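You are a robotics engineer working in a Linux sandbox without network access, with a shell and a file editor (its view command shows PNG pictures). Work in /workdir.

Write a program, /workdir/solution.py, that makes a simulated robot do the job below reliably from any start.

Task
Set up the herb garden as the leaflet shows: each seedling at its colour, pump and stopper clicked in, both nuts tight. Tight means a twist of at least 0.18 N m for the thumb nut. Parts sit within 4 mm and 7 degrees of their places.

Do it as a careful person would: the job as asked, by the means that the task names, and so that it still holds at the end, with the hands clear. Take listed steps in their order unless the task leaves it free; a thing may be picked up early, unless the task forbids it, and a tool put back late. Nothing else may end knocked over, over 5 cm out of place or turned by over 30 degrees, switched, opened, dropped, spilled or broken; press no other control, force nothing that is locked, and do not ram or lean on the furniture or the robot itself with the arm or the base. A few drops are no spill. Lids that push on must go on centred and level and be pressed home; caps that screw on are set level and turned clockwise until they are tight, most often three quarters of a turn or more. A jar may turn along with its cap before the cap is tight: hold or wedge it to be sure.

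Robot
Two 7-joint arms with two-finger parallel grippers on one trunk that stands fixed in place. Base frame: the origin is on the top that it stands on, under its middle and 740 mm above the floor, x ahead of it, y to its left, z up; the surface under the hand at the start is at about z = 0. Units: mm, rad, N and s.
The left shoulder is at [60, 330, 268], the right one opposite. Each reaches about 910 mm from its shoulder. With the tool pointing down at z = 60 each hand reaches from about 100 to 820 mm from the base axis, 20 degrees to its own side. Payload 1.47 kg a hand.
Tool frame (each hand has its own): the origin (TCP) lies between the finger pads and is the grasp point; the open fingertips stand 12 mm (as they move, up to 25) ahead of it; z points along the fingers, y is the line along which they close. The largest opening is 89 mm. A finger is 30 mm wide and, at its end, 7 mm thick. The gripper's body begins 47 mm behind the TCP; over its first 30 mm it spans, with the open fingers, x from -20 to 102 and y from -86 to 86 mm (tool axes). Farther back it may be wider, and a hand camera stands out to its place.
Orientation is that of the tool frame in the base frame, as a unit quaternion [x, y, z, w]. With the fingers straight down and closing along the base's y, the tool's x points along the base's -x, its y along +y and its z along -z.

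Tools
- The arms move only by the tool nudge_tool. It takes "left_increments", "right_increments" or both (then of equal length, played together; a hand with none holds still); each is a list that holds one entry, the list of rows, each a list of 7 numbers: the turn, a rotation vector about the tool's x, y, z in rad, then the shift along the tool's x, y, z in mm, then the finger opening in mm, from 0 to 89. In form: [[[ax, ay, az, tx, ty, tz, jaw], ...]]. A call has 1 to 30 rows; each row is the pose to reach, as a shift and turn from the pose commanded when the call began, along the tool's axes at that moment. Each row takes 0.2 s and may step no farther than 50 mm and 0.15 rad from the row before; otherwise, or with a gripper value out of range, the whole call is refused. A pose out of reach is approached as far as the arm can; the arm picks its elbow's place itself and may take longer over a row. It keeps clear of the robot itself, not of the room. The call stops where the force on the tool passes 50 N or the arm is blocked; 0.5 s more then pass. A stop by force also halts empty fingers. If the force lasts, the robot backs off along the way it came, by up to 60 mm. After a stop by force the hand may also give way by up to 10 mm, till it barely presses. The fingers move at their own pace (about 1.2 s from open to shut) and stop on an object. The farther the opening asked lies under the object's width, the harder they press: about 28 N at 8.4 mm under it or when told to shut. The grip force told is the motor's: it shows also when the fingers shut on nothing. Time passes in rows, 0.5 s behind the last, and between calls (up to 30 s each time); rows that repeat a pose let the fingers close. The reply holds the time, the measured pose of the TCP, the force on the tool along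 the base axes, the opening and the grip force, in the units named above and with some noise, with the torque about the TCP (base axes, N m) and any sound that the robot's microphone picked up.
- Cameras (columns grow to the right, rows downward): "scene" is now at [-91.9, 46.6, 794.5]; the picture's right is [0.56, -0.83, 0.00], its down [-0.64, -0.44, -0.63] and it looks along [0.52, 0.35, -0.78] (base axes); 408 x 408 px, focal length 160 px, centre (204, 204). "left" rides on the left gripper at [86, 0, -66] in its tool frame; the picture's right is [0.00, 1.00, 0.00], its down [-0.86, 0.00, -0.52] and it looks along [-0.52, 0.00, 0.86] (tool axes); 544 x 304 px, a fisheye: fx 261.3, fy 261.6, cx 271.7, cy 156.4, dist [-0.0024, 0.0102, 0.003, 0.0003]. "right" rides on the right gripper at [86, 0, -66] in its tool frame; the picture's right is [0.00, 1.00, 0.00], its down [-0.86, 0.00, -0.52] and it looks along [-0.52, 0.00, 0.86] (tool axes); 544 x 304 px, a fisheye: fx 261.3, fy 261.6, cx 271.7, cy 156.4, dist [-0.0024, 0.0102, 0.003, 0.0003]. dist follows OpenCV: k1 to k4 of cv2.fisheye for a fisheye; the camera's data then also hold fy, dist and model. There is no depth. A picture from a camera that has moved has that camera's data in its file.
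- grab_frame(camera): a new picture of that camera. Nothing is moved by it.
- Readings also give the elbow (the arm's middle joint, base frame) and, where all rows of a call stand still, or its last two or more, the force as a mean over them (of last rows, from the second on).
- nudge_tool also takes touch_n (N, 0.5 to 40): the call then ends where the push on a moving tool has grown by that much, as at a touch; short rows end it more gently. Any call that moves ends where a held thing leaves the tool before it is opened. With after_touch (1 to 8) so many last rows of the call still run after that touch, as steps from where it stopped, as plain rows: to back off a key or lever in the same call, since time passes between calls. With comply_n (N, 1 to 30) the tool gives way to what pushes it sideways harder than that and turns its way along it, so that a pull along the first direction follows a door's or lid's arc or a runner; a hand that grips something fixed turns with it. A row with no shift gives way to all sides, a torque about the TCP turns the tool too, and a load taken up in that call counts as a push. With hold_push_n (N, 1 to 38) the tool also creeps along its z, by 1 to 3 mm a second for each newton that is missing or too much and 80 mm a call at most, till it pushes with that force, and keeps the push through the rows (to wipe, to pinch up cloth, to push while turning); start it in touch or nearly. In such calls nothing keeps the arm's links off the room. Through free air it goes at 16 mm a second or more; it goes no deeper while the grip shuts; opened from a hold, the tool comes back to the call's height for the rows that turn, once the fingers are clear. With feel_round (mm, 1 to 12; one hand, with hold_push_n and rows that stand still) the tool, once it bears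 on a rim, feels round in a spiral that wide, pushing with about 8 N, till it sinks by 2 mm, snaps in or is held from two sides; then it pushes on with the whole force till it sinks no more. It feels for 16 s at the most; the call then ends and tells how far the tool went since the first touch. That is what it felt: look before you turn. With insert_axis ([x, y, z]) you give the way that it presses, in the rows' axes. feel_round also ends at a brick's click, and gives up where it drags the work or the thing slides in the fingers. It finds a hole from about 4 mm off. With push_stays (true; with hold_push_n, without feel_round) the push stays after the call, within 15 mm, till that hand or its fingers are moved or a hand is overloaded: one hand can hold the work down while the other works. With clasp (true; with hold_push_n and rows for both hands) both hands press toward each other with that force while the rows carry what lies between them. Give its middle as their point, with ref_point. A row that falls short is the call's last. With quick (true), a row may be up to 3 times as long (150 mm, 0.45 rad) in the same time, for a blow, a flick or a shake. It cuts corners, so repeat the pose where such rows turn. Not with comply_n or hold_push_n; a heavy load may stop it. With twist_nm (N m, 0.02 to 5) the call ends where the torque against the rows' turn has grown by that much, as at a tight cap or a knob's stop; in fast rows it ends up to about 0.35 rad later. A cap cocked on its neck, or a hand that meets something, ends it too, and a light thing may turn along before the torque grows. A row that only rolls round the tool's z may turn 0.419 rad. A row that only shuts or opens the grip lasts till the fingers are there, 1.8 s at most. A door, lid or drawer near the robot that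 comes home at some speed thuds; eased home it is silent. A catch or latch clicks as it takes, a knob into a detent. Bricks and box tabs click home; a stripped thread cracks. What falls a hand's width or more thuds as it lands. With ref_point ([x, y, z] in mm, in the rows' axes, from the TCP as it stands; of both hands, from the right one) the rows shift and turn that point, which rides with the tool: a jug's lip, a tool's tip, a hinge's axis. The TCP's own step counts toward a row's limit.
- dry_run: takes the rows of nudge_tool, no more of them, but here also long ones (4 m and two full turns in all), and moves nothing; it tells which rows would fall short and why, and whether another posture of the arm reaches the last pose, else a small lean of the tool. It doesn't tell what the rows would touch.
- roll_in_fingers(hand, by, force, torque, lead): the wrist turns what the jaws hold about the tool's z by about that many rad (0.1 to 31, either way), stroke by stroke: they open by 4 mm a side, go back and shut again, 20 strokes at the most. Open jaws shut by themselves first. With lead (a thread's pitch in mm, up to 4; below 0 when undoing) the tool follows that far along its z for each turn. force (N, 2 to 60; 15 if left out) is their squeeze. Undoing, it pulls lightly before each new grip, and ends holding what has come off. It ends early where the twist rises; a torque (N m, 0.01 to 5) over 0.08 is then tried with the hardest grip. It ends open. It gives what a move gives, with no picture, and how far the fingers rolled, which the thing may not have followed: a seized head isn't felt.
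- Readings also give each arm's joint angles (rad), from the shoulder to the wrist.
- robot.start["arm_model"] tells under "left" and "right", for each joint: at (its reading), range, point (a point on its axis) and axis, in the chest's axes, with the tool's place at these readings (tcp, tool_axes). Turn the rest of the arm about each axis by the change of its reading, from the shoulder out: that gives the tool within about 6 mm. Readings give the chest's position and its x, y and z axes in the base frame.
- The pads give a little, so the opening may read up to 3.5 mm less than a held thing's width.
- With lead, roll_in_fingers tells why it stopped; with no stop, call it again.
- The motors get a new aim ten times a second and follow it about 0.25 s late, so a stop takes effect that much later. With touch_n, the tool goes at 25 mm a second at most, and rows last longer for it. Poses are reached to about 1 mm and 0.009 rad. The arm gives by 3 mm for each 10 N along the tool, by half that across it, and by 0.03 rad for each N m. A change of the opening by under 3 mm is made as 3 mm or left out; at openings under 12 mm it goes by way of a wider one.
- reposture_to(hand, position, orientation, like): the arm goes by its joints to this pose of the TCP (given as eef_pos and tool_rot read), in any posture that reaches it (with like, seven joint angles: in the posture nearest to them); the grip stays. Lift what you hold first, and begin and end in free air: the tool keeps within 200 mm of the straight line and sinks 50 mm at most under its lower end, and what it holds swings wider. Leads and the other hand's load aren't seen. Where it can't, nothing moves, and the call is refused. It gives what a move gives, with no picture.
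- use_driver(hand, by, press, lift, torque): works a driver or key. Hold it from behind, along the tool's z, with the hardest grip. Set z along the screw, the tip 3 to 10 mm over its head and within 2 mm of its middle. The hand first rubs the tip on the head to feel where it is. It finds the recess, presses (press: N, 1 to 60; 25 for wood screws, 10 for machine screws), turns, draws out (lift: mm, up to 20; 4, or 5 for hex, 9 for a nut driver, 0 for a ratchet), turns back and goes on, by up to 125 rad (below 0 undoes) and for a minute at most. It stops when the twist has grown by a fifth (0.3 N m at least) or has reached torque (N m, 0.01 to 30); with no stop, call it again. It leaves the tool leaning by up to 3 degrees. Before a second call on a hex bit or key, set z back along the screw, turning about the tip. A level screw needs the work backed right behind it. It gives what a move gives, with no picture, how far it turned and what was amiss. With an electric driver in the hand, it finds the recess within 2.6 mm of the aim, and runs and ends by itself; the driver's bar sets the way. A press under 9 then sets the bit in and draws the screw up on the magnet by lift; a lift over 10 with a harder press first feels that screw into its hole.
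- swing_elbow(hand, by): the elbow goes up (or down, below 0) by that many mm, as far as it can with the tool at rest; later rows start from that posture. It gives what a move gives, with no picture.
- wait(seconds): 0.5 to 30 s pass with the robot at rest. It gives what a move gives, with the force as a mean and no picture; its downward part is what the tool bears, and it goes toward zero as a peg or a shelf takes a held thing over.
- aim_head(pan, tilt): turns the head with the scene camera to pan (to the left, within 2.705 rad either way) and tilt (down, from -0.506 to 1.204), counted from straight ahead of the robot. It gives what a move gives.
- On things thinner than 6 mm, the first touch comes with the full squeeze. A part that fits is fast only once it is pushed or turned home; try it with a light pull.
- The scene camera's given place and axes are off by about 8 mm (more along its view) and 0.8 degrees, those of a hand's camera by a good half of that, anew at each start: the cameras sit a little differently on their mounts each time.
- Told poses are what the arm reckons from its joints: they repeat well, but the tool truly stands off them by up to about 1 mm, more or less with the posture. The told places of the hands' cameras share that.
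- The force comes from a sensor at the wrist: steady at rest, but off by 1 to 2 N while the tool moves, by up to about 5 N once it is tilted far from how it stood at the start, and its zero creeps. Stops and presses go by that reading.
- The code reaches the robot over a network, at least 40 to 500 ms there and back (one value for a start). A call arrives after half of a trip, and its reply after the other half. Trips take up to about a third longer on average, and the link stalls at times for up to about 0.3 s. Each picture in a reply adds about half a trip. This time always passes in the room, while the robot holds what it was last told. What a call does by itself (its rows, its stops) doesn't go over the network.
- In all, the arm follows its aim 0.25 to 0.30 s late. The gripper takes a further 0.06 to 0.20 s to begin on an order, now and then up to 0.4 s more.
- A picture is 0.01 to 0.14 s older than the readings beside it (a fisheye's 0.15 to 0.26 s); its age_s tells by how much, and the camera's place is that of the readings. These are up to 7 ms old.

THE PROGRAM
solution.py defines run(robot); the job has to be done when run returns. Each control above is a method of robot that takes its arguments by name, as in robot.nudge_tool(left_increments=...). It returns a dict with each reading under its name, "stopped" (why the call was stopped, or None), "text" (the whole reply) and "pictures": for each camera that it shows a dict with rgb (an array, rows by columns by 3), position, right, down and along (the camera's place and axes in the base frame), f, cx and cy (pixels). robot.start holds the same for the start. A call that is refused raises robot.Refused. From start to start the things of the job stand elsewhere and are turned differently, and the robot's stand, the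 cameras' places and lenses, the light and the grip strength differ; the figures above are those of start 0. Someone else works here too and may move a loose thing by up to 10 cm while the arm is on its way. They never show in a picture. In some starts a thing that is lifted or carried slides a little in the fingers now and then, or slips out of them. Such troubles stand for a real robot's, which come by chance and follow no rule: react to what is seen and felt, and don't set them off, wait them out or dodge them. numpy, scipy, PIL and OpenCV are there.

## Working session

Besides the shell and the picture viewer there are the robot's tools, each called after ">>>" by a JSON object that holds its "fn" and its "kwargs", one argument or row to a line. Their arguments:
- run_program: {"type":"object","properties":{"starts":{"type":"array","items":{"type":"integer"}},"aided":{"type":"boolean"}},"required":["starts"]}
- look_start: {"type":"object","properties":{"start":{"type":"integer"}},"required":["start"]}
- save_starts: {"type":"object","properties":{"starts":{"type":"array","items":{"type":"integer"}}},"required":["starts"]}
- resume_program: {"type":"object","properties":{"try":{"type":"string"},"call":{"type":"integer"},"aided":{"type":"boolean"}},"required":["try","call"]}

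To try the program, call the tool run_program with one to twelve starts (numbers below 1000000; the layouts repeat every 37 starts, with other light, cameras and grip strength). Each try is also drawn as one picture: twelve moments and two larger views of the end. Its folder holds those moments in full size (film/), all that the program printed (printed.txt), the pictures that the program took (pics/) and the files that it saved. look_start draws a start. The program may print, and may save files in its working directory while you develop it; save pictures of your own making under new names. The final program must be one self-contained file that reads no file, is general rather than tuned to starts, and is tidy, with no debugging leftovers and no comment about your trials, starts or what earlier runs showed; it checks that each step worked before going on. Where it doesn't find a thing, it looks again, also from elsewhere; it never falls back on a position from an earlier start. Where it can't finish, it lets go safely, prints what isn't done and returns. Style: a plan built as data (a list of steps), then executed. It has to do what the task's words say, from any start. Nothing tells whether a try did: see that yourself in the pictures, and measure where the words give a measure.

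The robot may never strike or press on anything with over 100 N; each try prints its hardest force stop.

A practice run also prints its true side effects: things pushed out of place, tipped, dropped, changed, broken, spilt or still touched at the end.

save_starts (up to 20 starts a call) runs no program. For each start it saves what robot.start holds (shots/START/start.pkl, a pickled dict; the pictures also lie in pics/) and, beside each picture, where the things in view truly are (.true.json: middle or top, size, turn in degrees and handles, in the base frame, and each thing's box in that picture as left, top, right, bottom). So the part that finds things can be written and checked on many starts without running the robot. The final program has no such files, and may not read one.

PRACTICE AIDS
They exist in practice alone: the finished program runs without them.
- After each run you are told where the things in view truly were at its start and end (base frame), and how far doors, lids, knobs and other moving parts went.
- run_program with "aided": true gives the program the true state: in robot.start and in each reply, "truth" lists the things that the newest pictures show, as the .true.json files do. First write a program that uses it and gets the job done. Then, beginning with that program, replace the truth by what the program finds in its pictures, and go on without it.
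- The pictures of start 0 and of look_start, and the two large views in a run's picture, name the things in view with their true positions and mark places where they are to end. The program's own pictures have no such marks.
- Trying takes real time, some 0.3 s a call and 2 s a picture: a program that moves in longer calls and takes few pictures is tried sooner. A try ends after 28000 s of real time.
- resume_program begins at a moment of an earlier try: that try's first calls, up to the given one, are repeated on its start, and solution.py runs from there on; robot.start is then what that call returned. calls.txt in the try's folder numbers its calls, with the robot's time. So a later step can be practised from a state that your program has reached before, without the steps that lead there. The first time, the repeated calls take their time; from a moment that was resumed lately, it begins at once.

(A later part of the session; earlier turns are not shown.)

```bash
cd /workdir; cat src/i_job.py src/j_steps.py
```

```text
# ---------------------------------------------------------------- handling parts

class Missing(Trouble):
    """A thing is not where it was taken to be."""

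    def __init__(self, thing):
        super().__init__(f"the {thing.name} is not where it was")
        self.thing = thing


class Worker:
    """Picks parts up, carries them and lets go of them."""

    def __init__(self, bench):
        self.bench = bench

    def hover(self, hand, tool, height):
        """Brings a hand to a height above a tool pose, or as near to that as it reaches."""
        bench = self.bench
        poses = np.array([raised(tool, height * share) for share in (1, 0.85, 0.7, 0.55)])
        joints, reached = hand.arm.postures(poses, margin=0.06)
        goal = poses[np.argmax(reached & (hand.room(joints, [], bench.body(hand), hand.width)[1] > 3))]
        try:
            if norm((origin(goal) - origin(hand.pose))[:2]) > 20 or norm(turn_between(goal, hand.pose)) > 0.3:
                bench.travel(hand, goal)
            elif goal[2, 3] > hand.pose[2, 3] - 5:
                hand.move(goal)
            else:
                hand.descend(goal)
        except NoWay:
            hand.setbacks.append(tool)
            raise

    def locate(self, thing, views, slack, turned=False):
        fit = measure(thing, views, slack, self.bench.scenery(thing.middle, thing), turned=turned)
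        note("locate", thing, fit)
        if fit.quality < (SEEN / 2 if norm(origin(fit.pose) - origin(thing.pose)) < 1.5 else SEEN):
            raise Missing(thing)
        self.bench.relocate(thing, fit.pose)

    def mind_neighbours(self, thing, view):
        """Measures the small things round a thing anew, as far as a view shows them."""
        for other in self.bench.resting(thing):
            if other.base is None and other.kind.reach < SMALL and norm((other.middle - thing.middle)[:2]) < thing.kind.reach + 120:
                fit = measure(other, [view], 8, self.bench.scenery(other.middle, other))
                if fit.quality > 0.5 and fit.count > 30:
                    note("locate", other, fit)
                    other.pose = fit.pose

    def fetch(self, things, goal):
        """Takes one of the things into a hand that can bring it to a goal, by way of the table if need be."""
        bench = self.bench
        for relays_left in (4, 3, 2, 1, 0):
            grasp = best_grasp(bench, things, goal, bench.hands)
            direct = grasp.cost if grasp else np.inf
            if direct < AWKWARD or not relays_left:
                break
            cost, thing, spot = min((staging(bench, thing, goal) for thing in things), key=lambda choice: choice[0])
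            if cost < direct:
                self.stand(self.pick(best_grasp(bench, [thing], spot, bench.hands), spot), spot)
                things = [thing]
            elif grasp:
                break
            else:
                self.make_room(things[0])
        return self.pick(grasp, goal)

    def make_room(self, thing):
        """Moves a loose neighbour that hems a thing in farther off, or else pushes the thing into the open."""
        bench = self.bench
        loose = [other for other in bench.resting(thing) if other.base is None and other.kind.holds]
        gaps = {other: min(piece.placed(other.pose).distance(thing.middle) for piece in other.kind.hull) for other in loose}
        near = sorted((other for other in loose if gaps[other] < thing.kind.reach + 80), key=gaps.get)
        if any(takeable(bench, thing, other) and self.set_aside(other, thing) for other in near):
            return
        if not (self.shove(thing) or any(self.set_aside(other, thing) for other in near)):
            raise Missing(thing)

    def set_aside(self, other, thing):
        """Moves another thing well away from a thing, and tells whether that was possible."""
        bench = self.bench
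        for spot in bench.free_spots(other, other.kind, other.middle) if takeable(bench, other) else ():
            aside = on_table(other.kind, spot)
            if norm(origin(spot) - thing.middle) > other.kind.reach + thing.kind.reach + 110:
                if grasp := best_grasp(bench, [other], aside, bench.hands):
                    self.stand(self.pick(grasp, aside), aside)
                    return True
        return False

    def shove(self, thing):
        """Pushes a thing over the table to where there is more room, and tells whether that was possible."""
        if thing.askew or thing.kind.support > 2 or not (shove := best_shove(self.bench, thing)):
            return False
        hand, tool, push = shove
        note("shove", hand, tool, thing.name, push)
        hand.grip(SHUT)
        self.hover(hand, tool, headroom(thing.kind))
        with hand.dipping():
            hand.descend(tool)
            hand.move(shift(*push) @ tool, step=4, touch_n=6)
            thing.pose = shift(*(origin(hand.pose) - origin(tool) - unit(push) * SHOVE_GAP / 2) * (1, 1, 0)) @ thing.pose
            hand.move(shift(*-6 * unit(push)) @ hand.pose)
        hand.grip(89)
        self.bench.seek(thing)
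        return True

    def approach(self, grasp, goal):
        """Brings the open fingers over a thing, measuring it on the way, and returns the grasp as corrected."""
        if grasp is None:
            raise Trouble("no hand can take the part to its place")
        hand, thing, kind = grasp.hand, grasp.thing, grasp.thing.kind
        note("pick", grasp)
        hand.grip(kind.width + APPROACH_GAP)
        in_sight = np.clip(65 / max(-grasp.tool[2, 0], 0.1), headroom(kind), headroom(kind) + 70)
        for height, slack in ((in_sight, 14), (headroom(kind), 4)):
            self.hover(hand, grasp.tool, height)
            view = hand.look()
            try:
                self.locate(thing, [view], slack, turned=slack > 10)
            except Missing:
                hand.setbacks.append(grasp.tool)
                raise
            if slack > 10:
                self.mind_neighbours(thing, view)
            elif thing.name == "nut" and not (thing.base or thing.askew):
                thing.pose = right_way_round(thing, view)
            grasp = best_grasp(self.bench, [thing], goal, [hand], stay=3)
            if grasp is None or thing.kind is not kind:
                raise Trouble(f"the {thing.name} needs another grasp")
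        self.hover(hand, grasp.tool, headroom(kind))
        return grasp

    def pick(self, grasp, goal):
        grasp = self.approach(grasp, goal)
        hand, thing, kind = grasp.hand, grasp.thing, grasp.thing.kind
        with hand.dipping():
            hand.descend(grasp.tool)
            hand.grip(kind.width - kind.squeeze)
            note("gripped", hand, grasp.tool)
            if not hand.holds(kind):
                hand.grip(kind.width + APPROACH_GAP)
                raise Missing(thing)
            hand.load, hand.load_pose = thing, squared(kind, inverse(hand.pose) @ thing.pose @ grasp.turn)
            if thing.askew and hand.move(raised(hand.pose, 10), step=2, touch_n=10):
                self.release(hand, thing.pose)
                raise Trouble(f"the {thing.name} is stuck")
            thing.askew = False
        return hand

    def check_load(self, hand, view):
        """Notes it if a long load has sagged or swung in the fingers. Tells whether its pose there is known."""
        thing, tool, model = hand.load, hand.pose, hand.load.kind.model
        if not hand.holds(thing.kind):
            raise Trouble(f"the {thing.name} has slipped out of the fingers")
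        if thing.kind.reach < SMALL:
            return True
        pads = standing(carry(tool, (0, 0, finger_tips(hand.width) - PAD_BACK)), heading(tool @ spin(z=np.pi / 2)) - np.pi / 2)
        steady, slid = measure_held(thing.kind, tool @ hand.load_pose, pads, view, self.bench.scenery(origin(tool)))
        note("load", hand, steady)
        note("load", hand, slid)
        if slid.count > 30 and slid.quality > max(steady.quality + (0.1 if slid.count > 300 else 0.25), CLEARLY_SEEN):
            hand.load_pose = inverse(tool) @ slid.pose
            view.screens[-1] = model, slid.pose
        return max(steady.quality, slid.quality) > CLEARLY_SEEN

    def aim(self, hand, goal):
        """The turn of a goal's pose at which a hand best sets down its load, if there is one."""
        costs = arriving(self.bench, hand, hand.load, goal, inverse(hand.load_pose)[None])[:, 0]
        return hand.load.kind.turns[np.argmin(costs)] if np.isfinite(costs.min()) else None

    def release(self, hand, pose):
        """Lets go of the load, which comes to rest in a pose."""
        thing = hand.load
        thing.pose, hand.load = pose, None
        hand.grip(max(hand.width + RELEASE_GAP, 16))
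        hand.rise(headroom(thing.kind))

    def stand(self, hand, *spots):
        """Puts the load on the table, at a spot if one is given. If something is in the way, it tries one more."""
        bench, thing = self.bench, hand.load
        for last_try in (False, True):
            spots = itertools.chain(spots, (on_table(kind, pose) for kind in (KINDS[thing.name], thing.kind)
                                            for pose in bench.free_spots(thing, kind, origin(hand.pose))))
            for spot in spots:
                if (turn := self.aim(hand, spot)) is not None:
                    break
            else:
                raise Trouble(f"there is no room to put the {thing.name} down")
            self.hover(hand, spot.pose @ turn @ inverse(hand.load_pose), spot.rise)
            self.check_load(hand, hand.look())
            with hand.dipping():
                if hand.lower(spot.pose @ turn @ inverse(hand.load_pose), 5, -22) < 5 or last_try:
                    return self.release(hand, raised(spot.pose, -TABLE_GAP))
            bench.spots[norm(bench.spots[:, :2] - spot.pose[:2, 3]) < 60, 2] = 0
            spots = ()

    def free_hands(self):
        for hand in self.bench.hands:
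            if hand.load:
                self.stand(hand)

    def stand_down(self):
        """Puts down whatever is still held and takes both hands out of the way."""
        self.bench.link.calls = 0
        for _ in range(3):
            with contextlib.suppress(Trouble):
                for hand in self.bench.hands:
                    hand.load = hand.load if hand.load and hand.holds(hand.load.kind) else None
                self.free_hands()
                for hand in sorted(self.bench.hands, key=lambda hand: hand.pose[2, 3]):
                    self.bench.park(hand)
                return
# ---------------------------------------------------------------- the steps of the leaflet

TIGHT = 0.25
PECKS = ((0, 0), (2, 0), (-2, 0), (0, 1.5), (0, -1.5), (4, 0), (-4, 0), (2, 1.5), (-2, -1.5), (2, -1.5), (-2, 1.5))
ATTEMPTS = 12


def set_in(hand, tool, depth):
    """Lowers the load into a loose seat, feeling for the opening where it catches."""
    for felt, radius in enumerate((4, 4, 7, 0)):
        above = hand.lower(tool, depth + 5)
        if above < -5.5:
            break
        if above < max(3 + depth / 6, 0.4 * depth * (felt > 1)):
            return
        if radius:
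            hand.feel(8, radius)
            tool = raised(hand.pose, tool[2, 3] - hand.pose[2, 3])
    raise Trouble(f"the {hand.load.name} does not go in")


def tuck_in(hand, tool, depth):
    """Dips one corner of the deck into the tank, slides it up to the walls and then lays the deck level."""
    seat = tool @ hand.load_pose
    end = -1 if inverse(hand.load_pose)[0, 3] > 0 else 1
    corner = np.array([end * DECK_LONG / 2, -DECK_WIDE / 2, 0])

    def tucked(along, across, height, slant):
        slope = slant * (depth + 3.5)
        return (seat @ shift(*corner + (end * along, -across, height)) @ spin(slope / DECK_WIDE, end * slope / DECK_LONG)
                @ shift(*-corner) @ inverse(hand.load_pose))

    hand.move(tucked(-4, -4, depth + 12, 1), step=10)
    hand.settle(tucked(-4, -4, depth + 12, 1))
    hanging = hand.force[2]
    if hand.move(tucked(-4, -4, 1.5, 1), step=3, touch_n=4):
        raise Trouble("the deck does not go in")
    note("dipped", hand, tucked(-4, -4, 1.5, 1))
    hand.move(tucked(3, 2.5, 1.5, 1), step=2)
    note("slid", hand, tucked(3, 2.5, 1.5, 1))
    hand.follow([tucked(2.5, 2, 1.5, slant) for slant in (0.8, 0.6, 0.4, 0.2, 0)] + [tucked(2, 1.5, 0, 0)])
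    note("levelled", hand, tucked(2, 1.5, 0, 0))
    if hand.force[2] > hanging + 6:
        raise Trouble("the deck does not go in")


def peck_in(hand, tool, depth):
    """Tries a long load's foot at places round its opening in turn, as feeling round would only tilt it."""
    across = tool[:3, 1]
    for forth, aside in PECKS:
        aim = shift(*forth * np.cross(across, UP) + aside * across) @ tool
        if hand.lower(aim, depth + 4) < depth - 8:
            return set_in(hand, aim, depth)
        hand.rise(5)
    raise Trouble(f"the {hand.load.name} does not go in")


def drop_in(hand, tool, depth):
    """Holds the load well inside its opening, from where it settles by itself."""
    if hand.move(raised(tool, depth + 5), step=5, touch_n=5) or hand.move(tool, step=4, touch_n=4):
        note("touched", hand, tool)
        if hand.pose[2, 3] > tool[2, 3] + 6:
            raise Trouble(f"the {hand.load.name} does not go in")


def click_in(hand, tool, depth):
    """Presses the load home till it clicks."""
    hand.link.clicked = False
    if hand.lower(tool, depth + 5) > depth - 2.5:
        hand.feel(8, 4)
    hand.press(tool[2, 3] - 7)
    if not hand.link.clicked:
        raise Trouble(f"the {hand.load.name} does not click in")


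def tighten(worker, nut):
    """Runs a nut down its stud till it is tight."""
    goal = Goal(nut.pose, headroom(nut.kind), upright=True)
    grasp = worker.approach(best_grasp(worker.bench, [nut], goal, worker.bench.hands, stay=1), goal)
    with grasp.hand.dipping():
        grasp.hand.descend(raised(grasp.tool, 3))
        rolled = grasp.hand.screw(TIGHT)
    if rolled is None:
        raise Missing(nut)


@dataclass
class Step:
    """One part, its seat on a base, how it gets there and from how far above the seat it is guided in.

    looks are the heights for pictures on the way; a part that hides its base has it measured beforehand instead.
    drop is the height at which it is let go of, and mark is a model of what shows the seat itself.
    """
    part: str
    base: str
    seat: np.ndarray
    fit: Callable
    depth: float
    looks: tuple
    hides: bool = False
    drop: float = 0.0
    mark: list = None
    finish: Callable = None


PLAN = [
    Step("pump", "tank", shift(RING_X, 0, TANK_FLOOR), click_in, 8, (85, 22)),
    Step("deck", "tank", shift(z=LEDGE), tuck_in, 7, (60,), hides=True, drop=3),
    Step("stopper", "deck", shift(STOPPER_X, 0, DECK_THICK - FLANGE), click_in, 9, (60, 25)),
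    *(Step("basket", "deck", shift(*hole, DECK_THICK - BASKET_RIM), drop_in, 30, (70, 45), drop=10.5) for hole in HOLES.values()),
    *(Step(herb, "deck", shift(*hole, DECK_THICK - BASKET_RIM + BASKET_FLOOR), set_in, 25, (95, 62)) for herb, hole in HOLES.items()),
    *(Step("post", "tank", shift(end * SOCKET_X, 0, SOCKET_FLOOR), peck_in, 54, (90, 66)) for end in ENDS),
    Step("lamp", "tank", shift(z=SOCKET_FLOOR + POST_SHOULDER), set_in, 28, (90, 60), hides=True),
    *(Step("nut", "lamp", shift(end * SOCKET_X, 0, NUT_SEAT), set_in, 8, (70, 45), drop=6, mark=STUD, finish=tighten) for end in ENDS),
]


class Fitting:
    """One step of the plan under way. An attempt goes on from wherever the one before was cut short."""

    def __init__(self, worker, step):
        self.worker, self.bench, self.step = worker, worker.bench, step
        self.base = self.bench.named(step.base)[0]
        self.hand, self.part, self.finished, self.misses = None, None, False, 0

    @property
    def goal(self):
        return Goal(raised(self.base.pose @ self.step.seat, self.step.drop), self.step.looks[0], self.step.finish is tighten)

    def attempt(self):
        if self.part is None:
            self.hand = self.holder()
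            self.place()
        if self.step.finish and not self.finished:
            self.step.finish(self.worker, self.part)
            self.part.pose, self.finished = raised(self.part.pose, -self.step.drop), True
        self.inspect()

    def holder(self):
        """The hand with the part in it. A part that has missed its seat twice, or a hidden seat once, is put down and taken anew."""
        for hand in self.bench.hands:
            if hand.load and self.misses < 2:
                return hand
        self.worker.free_hands()
        loose = [thing for thing in self.bench.named(self.step.part) if thing.base is None]
        loose = [thing for thing in loose if thing.askew] or loose
        if self.step.hides:
            self.preview(loose)
        self.misses = 2
        hand, self.misses = self.worker.fetch(loose, self.goal), 0
        return hand

    def preview(self, loose):
        grasp = best_grasp(self.bench, loose, self.goal, self.bench.hands)
        hand = grasp.hand if grasp else min(self.bench.hands, key=lambda hand: norm(self.base.middle - hand.arm.base))
        if views := self.bench.views_of(hand, self.base, (260, 260)):
            self.worker.locate(self.base, views, 6)

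    def place(self):
        step, worker, hand, part = self.step, self.worker, self.hand, self.hand.load
        self.misses += 1
        if (turn := worker.aim(hand, self.goal)) is None:
            self.misses += 1
            raise Trouble(f"the {step.part} cannot reach its place as it is held")
        for height in step.looks:
            worker.hover(hand, self.goal.pose @ turn @ inverse(hand.load_pose), height)
            view = hand.look()
            if not worker.check_load(hand, view):
                raise Trouble(f"the {step.part} has moved in the fingers")
            if not step.hides:
                worker.locate(self.base, [view], 8 if height == step.looks[0] else 3)
        seat = self.goal.pose
        if step.mark:
            marked = self.base.pose @ shift(*origin(step.seat)[:2], self.base.kind.height)
            fit = fit_model(step.mark, marked, [view], np.array([2.0, 2, 0, 0, 0, 0]), (5, 3, 2, 2))
            note("locate", Thing("stud", marked), fit)
            seat = fit.pose @ inverse(marked) @ seat if fit.quality > SEEN else seat
        tool = seat @ turn @ inverse(hand.load_pose)
        worker.hover(hand, tool, step.looks[-1])
        self.misses += step.hides
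        with hand.dipping():
            step.fit(hand, tool, step.depth)
            worker.release(hand, hand.pose @ hand.load_pose)
        self.part, self.finished, part.base = part, False, self.base
        part.pose = raised(seat, 0 if step.finish else -step.drop) @ turn

    def inspect(self):
        """Makes sure by a picture that the part sits in its seat, and where in doubt by more of them."""
        bench, part, hand = self.bench, self.part, self.hand
        hand.rise(40)
        views = [hand.look()]
        for more in ((), (200 + part.kind.reach / 2,) * 2):
            views += bench.views_of(hand, part, more)
            with contextlib.suppress(Missing):
                self.worker.locate(self.base, views, 6)
            others = bench.scenery(part.middle, part)
            seated = measure(part, views, 3, others)
            note("locate", part, seated)
            if seated.quality > 0.45 and norm(origin(seated.pose) - origin(part.pose)) < 3.5:
                return
        astray = measure(Thing(part.name, part.pose, askew=True), views, 15, others)
        note("locate", part, astray)
        gap = norm(carry(astray.pose, part.kind.corners).mean(0) - carry(part.pose, part.kind.corners).mean(0))
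        if max(astray.quality, seated.quality) < SEEN or (gap > 3.5 and astray.quality > seated.quality + 0.1):
            part.pose = astray.pose
            raise Missing(part)

    def recover(self, trouble):
        """Finds what has slipped out of the fingers or is not where it was."""
        for hand in self.bench.hands:
            if hand.load and not hand.holds(hand.load.kind):
                part, seat, hand.load = hand.load, self.base.pose @ self.step.seat, None
                below = origin(hand.pose @ hand.load_pose)
                part.askew = bool(norm((below - origin(seat))[:2]) < 20)
                part.pose = standing(origin(seat) if part.askew else below * (1, 1, 0), heading(hand.pose @ hand.load_pose))
                hand.grip(part.kind.width + APPROACH_GAP)
                self.bench.seek(part)
        if isinstance(trouble, Missing):
            self.worker.free_hands()
            if trouble.thing is self.part:
                self.part.base, self.part.askew, self.part = None, True, None
            self.bench.doubts.append(trouble.thing.middle)
            self.bench.seek(trouble.thing)
        if self.step.finish and self.part is None:
            self.keep_threaded()

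    def keep_threaded(self):
        """Counts a nut that sits on the stud as placed, since lifting it would take the post along."""
        for nut in self.bench.named(self.step.part):
            x, y, z = origin(nut.pose) - origin(self.goal.pose)
            if nut.askew and nut.kind.tilt == 0 and np.hypot(x, y) < 4 and z < 5:
                self.part, self.finished, nut.base, nut.askew, nut.pose = nut, False, self.base, False, self.goal.pose


def persist(attempt, recover=None):
    """Makes attempts till one works."""
    trouble = None
    for _ in range(ATTEMPTS):
        try:
            if trouble and recover:
                recover(trouble)
            return attempt()
        except Trouble as error:
            trouble = error
            note("TROUBLE", trouble)
            print(f"Trying again: {trouble}")
    raise GiveUp(str(trouble))


def run(robot):
    bench = Bench(robot)
    worker, to_do = Worker(bench), list(PLAN)
    try:
        persist(bench.explore)
        while to_do:
            note("STEP", to_do[0].part)
            fitting = Fitting(worker, to_do[0])
            persist(fitting.attempt, fitting.recover)
            to_do.pop(0)
    except GiveUp as reason:
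        print(f"Stopped, as {reason}. Not done: {', '.join(step.part for step in to_do)}.")
    finally:
        worker.stand_down()
```

```bash
cd /workdir; cat src/g_bench.py; cat src/h_grasps.py
```

```text
# ---------------------------------------------------------------- the two hands at the table

PARKING = ((150, 540, 410), (90, 250, 560), (40, 250, 560), (0, 230, 560), (-35, 230, 560))
TALLEST, ELBOW_ROOM = 270, 270
MOUNT_PLAY = np.array([4, 4, 7, 0.008, 0.008, 0.008])


class Bench:
    """Moves the hands about the table and keeps track of what stands on it."""

    def __init__(self, robot):
        self.link = Link(robot)
        self.hands = [Hand(self.link, side) for side in ("left", "right")]
        self.things = [Thing(name) for name, kind in KINDS.items() for _ in range(kind.count)]
        pictures = robot.start["pictures"]
        scene = View(pictures["scene"], gains=white_balance(pictures["scene"]))
        self.wall = find_wall([scene] + [hand.view(pictures[hand.side]) for hand in self.hands])
        self.middle = carry(inverse(self.wall), scene.onto(scene.centre, 0.0))[1]
        self.area = (-840, -40), (self.middle - 720, self.middle + 800)
        self.explored, self.clutter = False, [block(around(6000), around(6000), (0, TALLEST))]
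        self.doubts, self.spots = [], np.zeros((0, 3))
        self.fixed = HEAD_POLE + [solid for hand in self.hands for solid in hand.arm.column()]
        self.parking = {hand: self.parking_posture(hand) for hand in self.hands}

    def named(self, name):
        return [thing for thing in self.things if thing.name == name]

    def other(self, hand):
        return self.hands[hand is self.hands[0]]

    def resting(self, *without):
        carried = [hand.load for hand in self.hands]
        return [thing for thing in self.things if thing.pose is not None and thing not in (*without, *carried)]

    def solids(self, *without):
        return [TABLE_TOP, block((-25, 500), around(6000), (0, 2000), pose=self.wall), *self.clutter,
                *(piece.placed(thing.pose) for thing in self.resting(*without) for piece in thing.kind.hull)]

    def scenery(self, point, *without):
        """The things that may stand before or behind a point in a close picture."""
        near = [thing for thing in self.resting(*without) if norm(thing.middle[:2] - point[:2]) < thing.kind.reach + 200]
        robot = [solid for solid in self.fixed if solid.distance(point) < 250]
        return [(robot, np.eye(4))] * bool(robot) + [(thing.kind.model, thing.pose) for thing in near]

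    def relocate(self, thing, pose):
        """Notes that a thing has moved, and with it all that is fitted together with it."""
        motion = pose @ np.linalg.inv(thing.pose)
        for member in self.things:
            if member.root is thing.root:
                member.pose = motion @ member.pose

    def free_spots(self, thing, kind, towards):
        """Poses for a thing on the bare table in the attitude of a kind, well apart and the handiest first."""
        spots = self.spots[self.spots[:, 2] > min(kind.reach + 30, 110)] * (1, 1, 0)
        detour = norm(spots - thing.middle) + 0.5 * norm(spots - towards) + 2 * np.maximum(norm(spots) - 500, 0)
        balls, solids, chosen = part_balls(kind), self.solids(thing)[1:], []
        for spot in spots[np.argsort(detour)]:
            if len(chosen) < 30 and all(norm(spot - other) > 60 for other in chosen):
                poses = np.array([standing(spot, yaw) @ kind.rest for yaw in kind.headings(np.pi / 4)])
                clear = poses[clearance(balls_at(poses, balls), solids + HEAD_POLE) > 30]
                chosen += [spot] * bool(len(clear))
                yield from clear

    def body(self, hand, parked=True):
        """The rest of the robot, as it stands or as it will once the other hand is parked."""
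        other = self.other(hand)
        return HEAD_POLE + other.solids(self.parking[other] if parked else other.joints)

    def parking_posture(self, hand):
        """A posture as far from the other arm's work as an arm can swing to without nearing the wall."""
        arm, outward = hand.arm, np.sign(hand.arm.base[1]) * DEG
        for bearing, radius, height in PARKING:
            sweep = np.linspace(arm.bearing(origin(hand.pose)), bearing * outward, 12)
            way = arm.base + np.c_[np.cos(sweep), np.sin(sweep), 0 * sweep] * np.r_[[200] * 11, radius][:, None]
            if carry(inverse(self.wall), way)[:, 0].max() < -170:
                break
        return arm.postures([tool_down(way[-1] + height * UP, bearing * outward + np.pi)])[0][0]

    def park(self, hand):
        pose = hand.arm.poses(self.parking[hand][None])[0]
        if norm(origin(hand.pose) - origin(pose)) > 10:
            hand.go(pose, self.solids(), self.body(hand, parked=False))

    def travel(self, hand, goal):
        """Brings a hand to a pose by a clear way, with the other hand parked."""
        self.park(self.other(hand))
        hand.go(goal, self.solids(), self.body(hand))

    def sight(self, camera, points, solids=()):
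        """How well a hand's camera in a pose would show each of the points, from 0 to 1."""
        local = carry(inverse(camera), points)
        distance = norm(local)
        across, down = (unit(local[:, :2]) * np.arccos(local[:, 2:] / distance[:, None])).T
        seen = (np.abs(across) < 0.9) & (np.abs(down) < 0.52) & ((down < 0.1) | (np.abs(across) < 0.25))
        if solids:
            seen[seen] = first_hits(solids, origin(camera), points[seen] - origin(camera))[0] > 1
        return seen * np.minimum(520 / distance, 1) ** 2

    def blinds(self, hand, joints):
        """What may stand between a hand's camera and the table."""
        upright = [piece.placed(thing.pose) for thing in self.resting() if thing.name in BY_THE_WALL for piece in thing.kind.hull]
        return upright + self.fixed + hand.arm.links(joints)

    def vantages(self, hands, points, weights, aims, distance, used):
        """Hands and clear poses by how much they show of the weighted points, unlike the views used so far."""
        turns = np.array([tool_down((0, 0, 0), yaw * DEG, pitch * DEG) for pitch in (-31, -15, 0) for yaw in range(0, 360, 20)])
        offsets = -distance * (turns @ CAMERA)[:, :3, 2] - (turns @ CAMERA)[:, :3, 3]
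        poses = np.array([shift(*(aim + offset)) @ turn for aim in aims for offset, turn in zip(offsets, turns)])
        choices = []
        for hand in hands:
            near = poses[(norm(poses[:, :2, 3] - hand.arm.base[:2]) < 760) & (poses[:, 0, 3] > -150)]
            if not len(near):
                continue
            joints, reached = hand.arm.postures(near, margin=0.25)
            idle = bool(used) and used[-1].mount is not hand.mount
            for pose, posture in zip(near[reached], joints[reached]):
                novelty = min([2, *(norm(turn_between(view.tool, pose)) + norm(origin(view.tool) - origin(pose)) / 300 for view in used)])
                appeal = novelty / (1 + 0.15 * idle + 0.05 * np.abs(posture - hand.joints).max() + 0.1 * abs(posture[4]))
                choices.append((appeal * self.sight(pose @ CAMERA, points) @ weights, appeal, hand, pose, posture))
        solids, bodies, checked = self.solids(), {hand: self.body(hand) for hand in hands}, []
        for hope, appeal, hand, pose, posture in sorted(choices, key=lambda choice: -choice[0])[:300]:
            while checked and checked[-1][0] >= hope:
                yield checked.pop()[1:]
            if hope > 0 and min(hand.room(posture[None], solids, bodies[hand], 89))[0] > 30:
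                gain = appeal * self.sight(pose @ CAMERA, points, self.blinds(hand, posture)) @ weights
                checked = sorted([*checked, (gain, hand, pose)], key=lambda choice: choice[0])
        yield from (choice[1:] for choice in reversed(checked))

    def snapshot(self, hands, points, weights, aims, distance, views):
        """Adds a picture from the best vantage that a hand can get to, and returns that hand."""
        for hand, pose in itertools.islice(self.vantages(hands, points, weights, aims, distance, views), 8):
            with contextlib.suppress(NoWay):
                self.travel(hand, pose)
                views.append(hand.look())
                return hand
        return None

    def views_of(self, hand, thing, distances):
        """Pictures of a thing from different sides, as many as the hand can get."""
        points, views = carry(thing.pose, thing.kind.corners), []
        aims = [carry(thing.pose, (share * thing.kind.reach, 0, thing.kind.height)) for share in (0, -0.5, 0.5)]
        for distance in distances:
            self.snapshot([hand], points, np.ones(len(points)), aims, distance, views)
        return views

    def survey(self, focus=None):
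        """Looks over the table, first round a focus if there is one, till the things without a pose are found."""
        lost = [thing for thing in self.things if thing.pose is None or not self.explored]
        points, aims = (level_grid(self.wall, *self.area, cell).reshape(-1, 3) for cell in (50, 190))
        unseen, views, before = np.ones(len(points)), [], []
        if focus is not None:
            aims = np.vstack([aims, focus * (1, 1, 0)])

        def trust(point):
            if self.explored and any(solid.distance(point) < 0 for solid in self.clutter):
                return 0.0
            aside = abs(carry(inverse(self.wall), point)[1] - self.middle - 100) if focus is None else 2 * norm(point - focus)
            return 0.4 ** sum(norm((point - doubt)[:2]) < 25 for doubt in self.doubts) / (1 + (aside / 700) ** 4)

        for radius, looks in zip((110, 200, 400, 1000, 2000), (6 if focus is None else 2, 3, 3, 4, 4)):
            wanted = 1 if focus is None else np.exp(-0.5 * (norm(points - focus) / radius) ** 2)
            for _ in range(looks):
                if hand := self.snapshot(self.hands, points, unseen * wanted, aims, 520 if focus is None else 420, views):
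                    unseen *= 1 - 0.7 * self.sight(views[-1].pose, points, self.blinds(hand, hand.joints))
            for thing in lost:
                thing.pose = None
            chart = Chart(views, self.wall, *self.area, 4.0)
            scores = search(chart, self.things, self.fixed, trust, spilt=self.explored)
            doubtful = self.doubtful(scores, before)
            if len(scores) == len(lost) and not doubtful:
                break
            before = [(thing.name, thing.middle) for thing in scores]
            points = np.vstack([points, *(carry(thing.pose, (0, 0, thing.kind.height)) for thing in doubtful)])
            unseen = np.append(unseen, [25 * max(0.7 - scores[thing], 0.3 * (thing.name == "post")) for thing in doubtful])
        for thing in lost:
            if thing.pose is None:
                raise GiveUp(f"the {thing.name} was not found")
        if not self.explored:
            self.spots = chart.bare_spots()
            self.fence()
        return views

    def fence(self):
        """Opens the kit's own stretch of the table to the hands. Whatever stands beyond it is only passed over."""
        ys = [carry(inverse(self.wall), thing.middle)[1] for thing in self.things if thing.name not in BY_THE_WALL]
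        ends = (-3000, min(ys) - ELBOW_ROOM), (max(ys) + ELBOW_ROOM, 3000)
        self.explored, self.clutter = True, [block((-1000, 0), end, (0, TALLEST), pose=self.wall) for end in ends]

    def doubtful(self, scores, before):
        """The finds that need another look: weak ones not made before, and posts that do not start out in one rack."""
        posts = [thing for thing in scores if thing.name == "post"]
        apart = not self.explored and not any(norm(a.middle - b.middle) < 100 for a, b in itertools.combinations(posts, 2))
        return [thing for thing, score in scores.items() if apart and thing in posts
                or score < 0.6 and not any(name == thing.name and norm(thing.middle - place) < 25 for name, place in before)]

    def explore(self):
        """Finds everything, and the spots of bare table that are clear of the wooden rests under the parts."""
        views = self.survey()
        for hand in self.hands:
            views += self.calibrate(hand, views)
        for thing in self.things:
            if thing.name not in BY_THE_WALL:
                thing.pose = measure(thing, views, 8, self.scenery(thing.middle, thing), turned=True).pose
            if thing.kind.support:
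                footprint = thing.kind.hull[0].placed(standing(origin(thing.pose) * (1, 1, 0) - UP, heading(thing.pose)))
                self.spots[:, 2] = np.minimum(self.spots[:, 2], footprint.distance(self.spots * (1, 1, 0)) - 25)

    def examine(self, thing, slack, spilt=False):
        """Measures a thing closely from several sides and tells how well it showed. If spilt, it may lie any way."""
        hand = min(self.hands, key=lambda hand: norm(thing.middle - hand.arm.base))
        views = self.views_of(hand, thing, (320, 280, 400) if thing.kind.reach > SMALL else (220, 220, 340))
        if not views:
            return 0.0
        others, place = self.scenery(thing.middle, thing), standing(thing.middle * (1, 1, 0))
        guesses = [thing] + [Thing(thing.name, place @ kind.rest) for kind in ATTITUDES[thing.name] if spilt and kind is not thing.kind]
        fit = max((measure(guess, views, slack, others, turned=spilt) for guess in guesses), key=lambda fit: fit.quality)
        note("locate", thing, fit)
        if fit.quality > CLEARLY_SEEN:
            self.relocate(thing, fit.pose)
        return fit.quality

    def seek(self, thing):
        """Finds a thing again that is not where it was taken to be, first near there and then anywhere."""
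        if (thing.base or thing.askew or thing.kind.reach > SMALL) and self.examine(thing, 25) > CLEARLY_SEEN:
            return
        if thing.base or any(rider.base is thing for rider in self.things):
            raise Trouble(f"the {thing.name} cannot be made out")
        finds, place = [(0.0, thing.pose)], thing.middle * (1, 1, 0)
        try:
            for focus in (place, place, None, None):
                thing.pose, thing.askew = None, False
                self.survey(focus)
                finds.append((self.examine(thing, 10, spilt=True), thing.pose))
                if finds[-1][0] > CLEARLY_SEEN:
                    break
                self.doubts.append(thing.middle)
        finally:
            thing.pose = max(finds, key=lambda find: find[0])[1]

    def calibrate(self, hand, far_views):
        """Finds how a hand's camera sits on its mount from several views of one thing, and returns those."""
        for thing in [*self.named("tank"), *self.named("deck"), *self.named("lamp"), *self.named("basket")]:
            if norm(thing.middle - hand.arm.base) < 640:
                views = self.views_of(hand, thing, (300, 220, 220, 300))
                if len(views) >= 3:
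                    own = views + [view for view in far_views if view.mount is hand.mount]
                    others = self.scenery(thing.middle, thing)
                    thing.pose = measure(thing, own, 10, others, turned=True).pose
                    fit = measure(thing, own, 8, others, MOUNT_PLAY)
                    if fit.quality > CLEARLY_SEEN:
                        thing.pose = fit.pose
                        return views
                    hand.mount[:] = 0
        return []
# ---------------------------------------------------------------- choosing grasps

PITCHES = np.arange(-60, 61, 10) * DEG
PAD_BACK, FINGER_HALF = 11.0, 15.0
APPROACH_GAP, RELEASE_GAP, TABLE_GAP = 16.0, 9.0, 3.0
AWKWARD = 6.5
SHUT, SHOVE_GAP = 4.0, 16.0


@functools.cache
def grips(kind):
    """The tool's poses in a part's frame in which it can hold the part, and how awkward each is."""
    x, y, z = carry(kind.rest, (0, kind.across, kind.waist))
    poses, costs = [], []
    for (rank, hold), slide, roll, pitch, yaw in itertools.product(enumerate(kind.holds), kind.slides, kind.rolls, PITCHES,
                                                                   (0, np.pi) if kind.facets == 1 else (0,)):
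        pads = (x + slide, y, max(z, hold + PAD_BACK * np.cos(pitch) + FINGER_HALF * abs(np.sin(pitch))))
        poses.append(inverse(kind.rest) @ tool_down(pads, yaw, pitch) @ spin(x=roll) @ shift(z=PAD_BACK - finger_tips(kind.width)))
        costs.append((0.3 * rank + abs(slide) / 25) * (2.5 if kind.tilt else 1) + 10 * abs(roll))
    poses, costs = np.array(poses), np.array(costs)
    fits = clearance(balls_at(poses, gripper_balls(round(kind.width + APPROACH_GAP))), kind.hull) > 1
    return poses[fits], costs[fits]


def squared(kind, held):
    """A part's pose in the tool frame once the closing fingers have turned and centred it."""
    pads = shift(z=finger_tips(kind.width) - PAD_BACK)
    held = pads @ spin(*np.cross(held[:3, 1], (0, np.sign(held[1, 1]), 0))) @ inverse(pads) @ held
    return shift(y=-carry(held, (0, kind.across, 0))[1]) @ held


def strain(bench, hand, poses, opening, rise, without):
    """How awkward tool poses are for a hand that comes down from rise above them; infinite if impossible."""
    arm, flat = hand.arm, poses.reshape(-1, 4, 4)
    sideways, slant = np.abs(flat[:, 2, 1]), np.arccos(np.clip(-flat[:, 2, 2], -1, 1))
    costs = 4 * sideways + 2 * slant ** 2 + slant / 2
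    left = np.flatnonzero((norm(flat[:, :2, 3] - arm.base[:2]) < 880) & (slant < 1.15) & (sideways < 0.5))
    for setback in hand.setbacks:
        gaps = np.sum(((flat - setback)[:, :3] / (0.9, 0.9, 0.9, 70)) ** 2, (1, 2))
        costs += 2 * np.exp(-gaps) + 2 * np.exp(-12 * gaps)
    solids, body = bench.solids(*without), bench.body(hand)
    for height in (0, rise):
        if len(left):
            joints, reached = arm.postures(shift(z=height) @ flat[left], margin=0.07)
            left, joints = left[reached], joints[reached]
        if len(left):
            from_things, from_body = hand.room(joints, solids, body, opening)
            slack = np.minimum(joints - arm.low, arm.high - joints).min(1)
            costs[left] += (2 * np.maximum(1 - from_things / 10, 0) ** 2 + 3 * np.maximum(1 - from_body / 35, 0) ** 2
                            + 2 * np.maximum(1 - slack / 0.45, 0) ** 2 + 4 * (slack < 0.12) + 0.3 * np.abs(joints[:, 4])
                            + 3 * np.maximum(0.7 - np.abs(joints[:, [3, 5]]), 0).sum(1))
            left = left[(from_things > 0.5) & (from_body > 3)]
    if len(left):
        aloft = flat[left]
        aloft[:, 2, 3] = 260
        costs[left] += 4 * (clearance(balls_at(aloft, gripper_balls(round(opening))), body) < 5)
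    result = np.full(len(flat), np.inf)
    result[left] = costs[left]
    return result.reshape(poses.shape[:-2])


def headroom(kind):
    """How far above its grip a hand has a part clear of its fingers and in sight."""
    return kind.top - min(kind.holds) + 32


@dataclass
class Goal:
    """Where a part is to be let go of, coming down from rise above; with upright, by a tool that is not pitched."""
    pose: np.ndarray
    rise: float
    upright: bool = False


@dataclass
class Grasp:
    """A hand, a thing, the turn that stands for the thing's pose and the tool's pose in that turned frame."""
    cost: float
    hand: Hand
    thing: Thing
    turn: np.ndarray
    grip: np.ndarray

    @property
    def tool(self):
        return self.thing.pose @ self.turn @ self.grip


def leaving(bench, hand, thing, pose, held):
    """The cost of picking a thing up from a pose, for each of its turns and each of the grips held."""
    kind = thing.kind
    return strain(bench, hand, pose @ kind.turns[:, None] @ held, kind.width + APPROACH_GAP, headroom(kind), [thing])


def arriving(bench, hand, thing, goal, held):
    """The same for setting it down at a goal."""
    kind = thing.kind
    costs = strain(bench, hand, goal.pose @ kind.turns[:, None] @ held, kind.width + RELEASE_GAP, goal.rise, [thing])
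    return costs + np.where(goal.upright & (held[:, 2, 2] > -0.99), np.inf, 0)


def best_grasp(bench, things, goal, hands, stay=0.0):
    """The least awkward way to take one of the things to a goal, if any. stay weighs a turn of the tool."""
    found = []
    for hand, thing in itertools.product(hands, things):
        kind = thing.kind
        held, costs = grips(kind)
        costs = costs + arriving(bench, hand, thing, goal, held).min(0)
        held, costs = held[np.isfinite(costs)], costs[np.isfinite(costs)]
        if len(held):
            likeness = np.einsum("tgab,ab->tg", (thing.pose @ kind.turns[:, None] @ held)[..., :3, :3], hand.pose[:3, :3])
            total = costs + leaving(bench, hand, thing, thing.pose, held) + stay * np.sqrt(np.abs(3 - likeness))
            turn, grip = np.unravel_index(np.argmin(total), total.shape)
            found.append(Grasp(total[turn, grip], hand, thing, kind.turns[turn], held[grip]))
    return min((grasp for grasp in found if np.isfinite(grasp.cost)), key=lambda grasp: grasp.cost, default=None)


def on_table(kind, spot):
    return Goal(raised(spot, TABLE_GAP), headroom(kind))


def staging(bench, thing, goal):
    """The cost of taking a thing to a goal by way of the table, and where to put it there.

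    It is stood upright if that is easy enough, and else laid where it can be stood upright next.
    """
    start, upright, best = thing.pose, KINDS[thing.name], (np.inf, thing, None)
    held, costs = grips(thing.kind)
    exits = [(hand, costs + leaving(bench, hand, thing, start, held).min(0)) for hand in bench.hands]
    exits = [(hand, held[costs < np.inf], costs[costs < np.inf]) for hand, costs in exits if costs.min() < np.inf]
    for kind in [kind for kind in ATTITUDES[thing.name] if kind.tilt <= thing.kind.tilt and exits]:
        found = []
        for spot in bench.free_spots(thing, kind, origin(goal.pose)) if best[0] > 2 * AWKWARD else ():
            first = min(np.min(costs + arriving(bench, hand, thing, on_table(kind, spot), held)) for hand, held, costs in exits)
            if first < np.inf:
                thing.pose = spot
                onward = goal if kind is upright else on_table(upright, standing(thing.middle * (1, 1, 0)))
                second, thing.pose = best_grasp(bench, [thing], onward, bench.hands), start
                if second:
                    detour = norm(origin(spot) - thing.middle) / 300 + 5 * (kind is not upright)
                    found.append((first + second.cost + detour, thing, on_table(kind, spot)))
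            if len(found) >= (6 if kind is upright else 16):
                break
        best = min([best, *found], key=lambda choice: choice[0])
    return best


def takeable(bench, thing, *without):
    """Whether some hand can get at a thing where it is, if other things were gone."""
    kind = thing.kind
    tools = thing.pose @ kind.turns[:, None] @ grips(kind)[0]
    return any(strain(bench, hand, tools, kind.width + APPROACH_GAP, headroom(kind), [thing, *without]).min() < 2 * AWKWARD
               for hand in bench.hands)


def best_shove(bench, thing):
    """A hand, the pose of its shut fingers behind a hemmed-in thing and the shift that pushes it into the open, if any."""
    kind, middle = thing.kind, thing.middle * (1, 1, 0)
    balls, solids, runs = part_balls(kind), bench.solids(thing)[1:] + bench.fixed, np.arange(0, 111, 10)
    tools, pushes, costs = [], [], []
    for yaw in np.arange(0, 360, 10) * DEG:
        frame = standing(middle, yaw)
        way = frame[:3, 1]
        rooms = clearance(balls_at(np.array([shift(*run * way) @ thing.pose for run in runs]), balls), solids)
        bare = np.array([bench.spots[np.argmin(norm(bench.spots[:, :2] - (middle + run * way)[:2])), 2] for run in runs])
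        free = np.minimum.accumulate(rooms) > min(rooms[0], 0) - 2
        gains = np.where(free, np.minimum(rooms - rooms[0], 25) / 4 + np.clip(bare, 0, 50) / 25 - runs / 80, -np.inf)
        best = np.argmax(gains)
        if rooms[best] < rooms[0] + 5:
            continue
        rear = carry(inverse(frame) @ thing.pose, kind.corners)[:, 1].min()
        rolling = abs(way @ np.cross(thing.pose[:3, 2], UP))
        for aside, pitch, flip in itertools.product((0, -5, 5, -10, 10), PITCHES[1:-1], (0, np.pi)):
            pads = (aside, rear - SHOVE_GAP, 3 + PAD_BACK * np.cos(pitch) + FINGER_HALF * abs(np.sin(pitch)))
            tools.append(frame @ tool_down(pads, flip, pitch) @ shift(z=PAD_BACK - finger_tips(SHUT)))
            pushes.append((runs[best] + SHOVE_GAP / 2) * way)
            costs.append(3 * rolling + abs(aside) / 5 - gains[best])
    found = []
    for hand in bench.hands if tools else ():
        total = costs + strain(bench, hand, np.array(tools), SHUT, headroom(kind), [])
        for share in (0.5, 1):
            moved = np.array([shift(*share * push) @ tool for tool, push in zip(tools, pushes)])
            total += strain(bench, hand, moved, SHUT, headroom(kind), [thing]) / 4
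        found.append((total.min(), hand, tools[np.argmin(total)], pushes[np.argmin(total)]))
    cost, *shove = min(found, key=lambda choice: choice[0], default=(np.inf,))
    return shove if cost < np.inf else None
```

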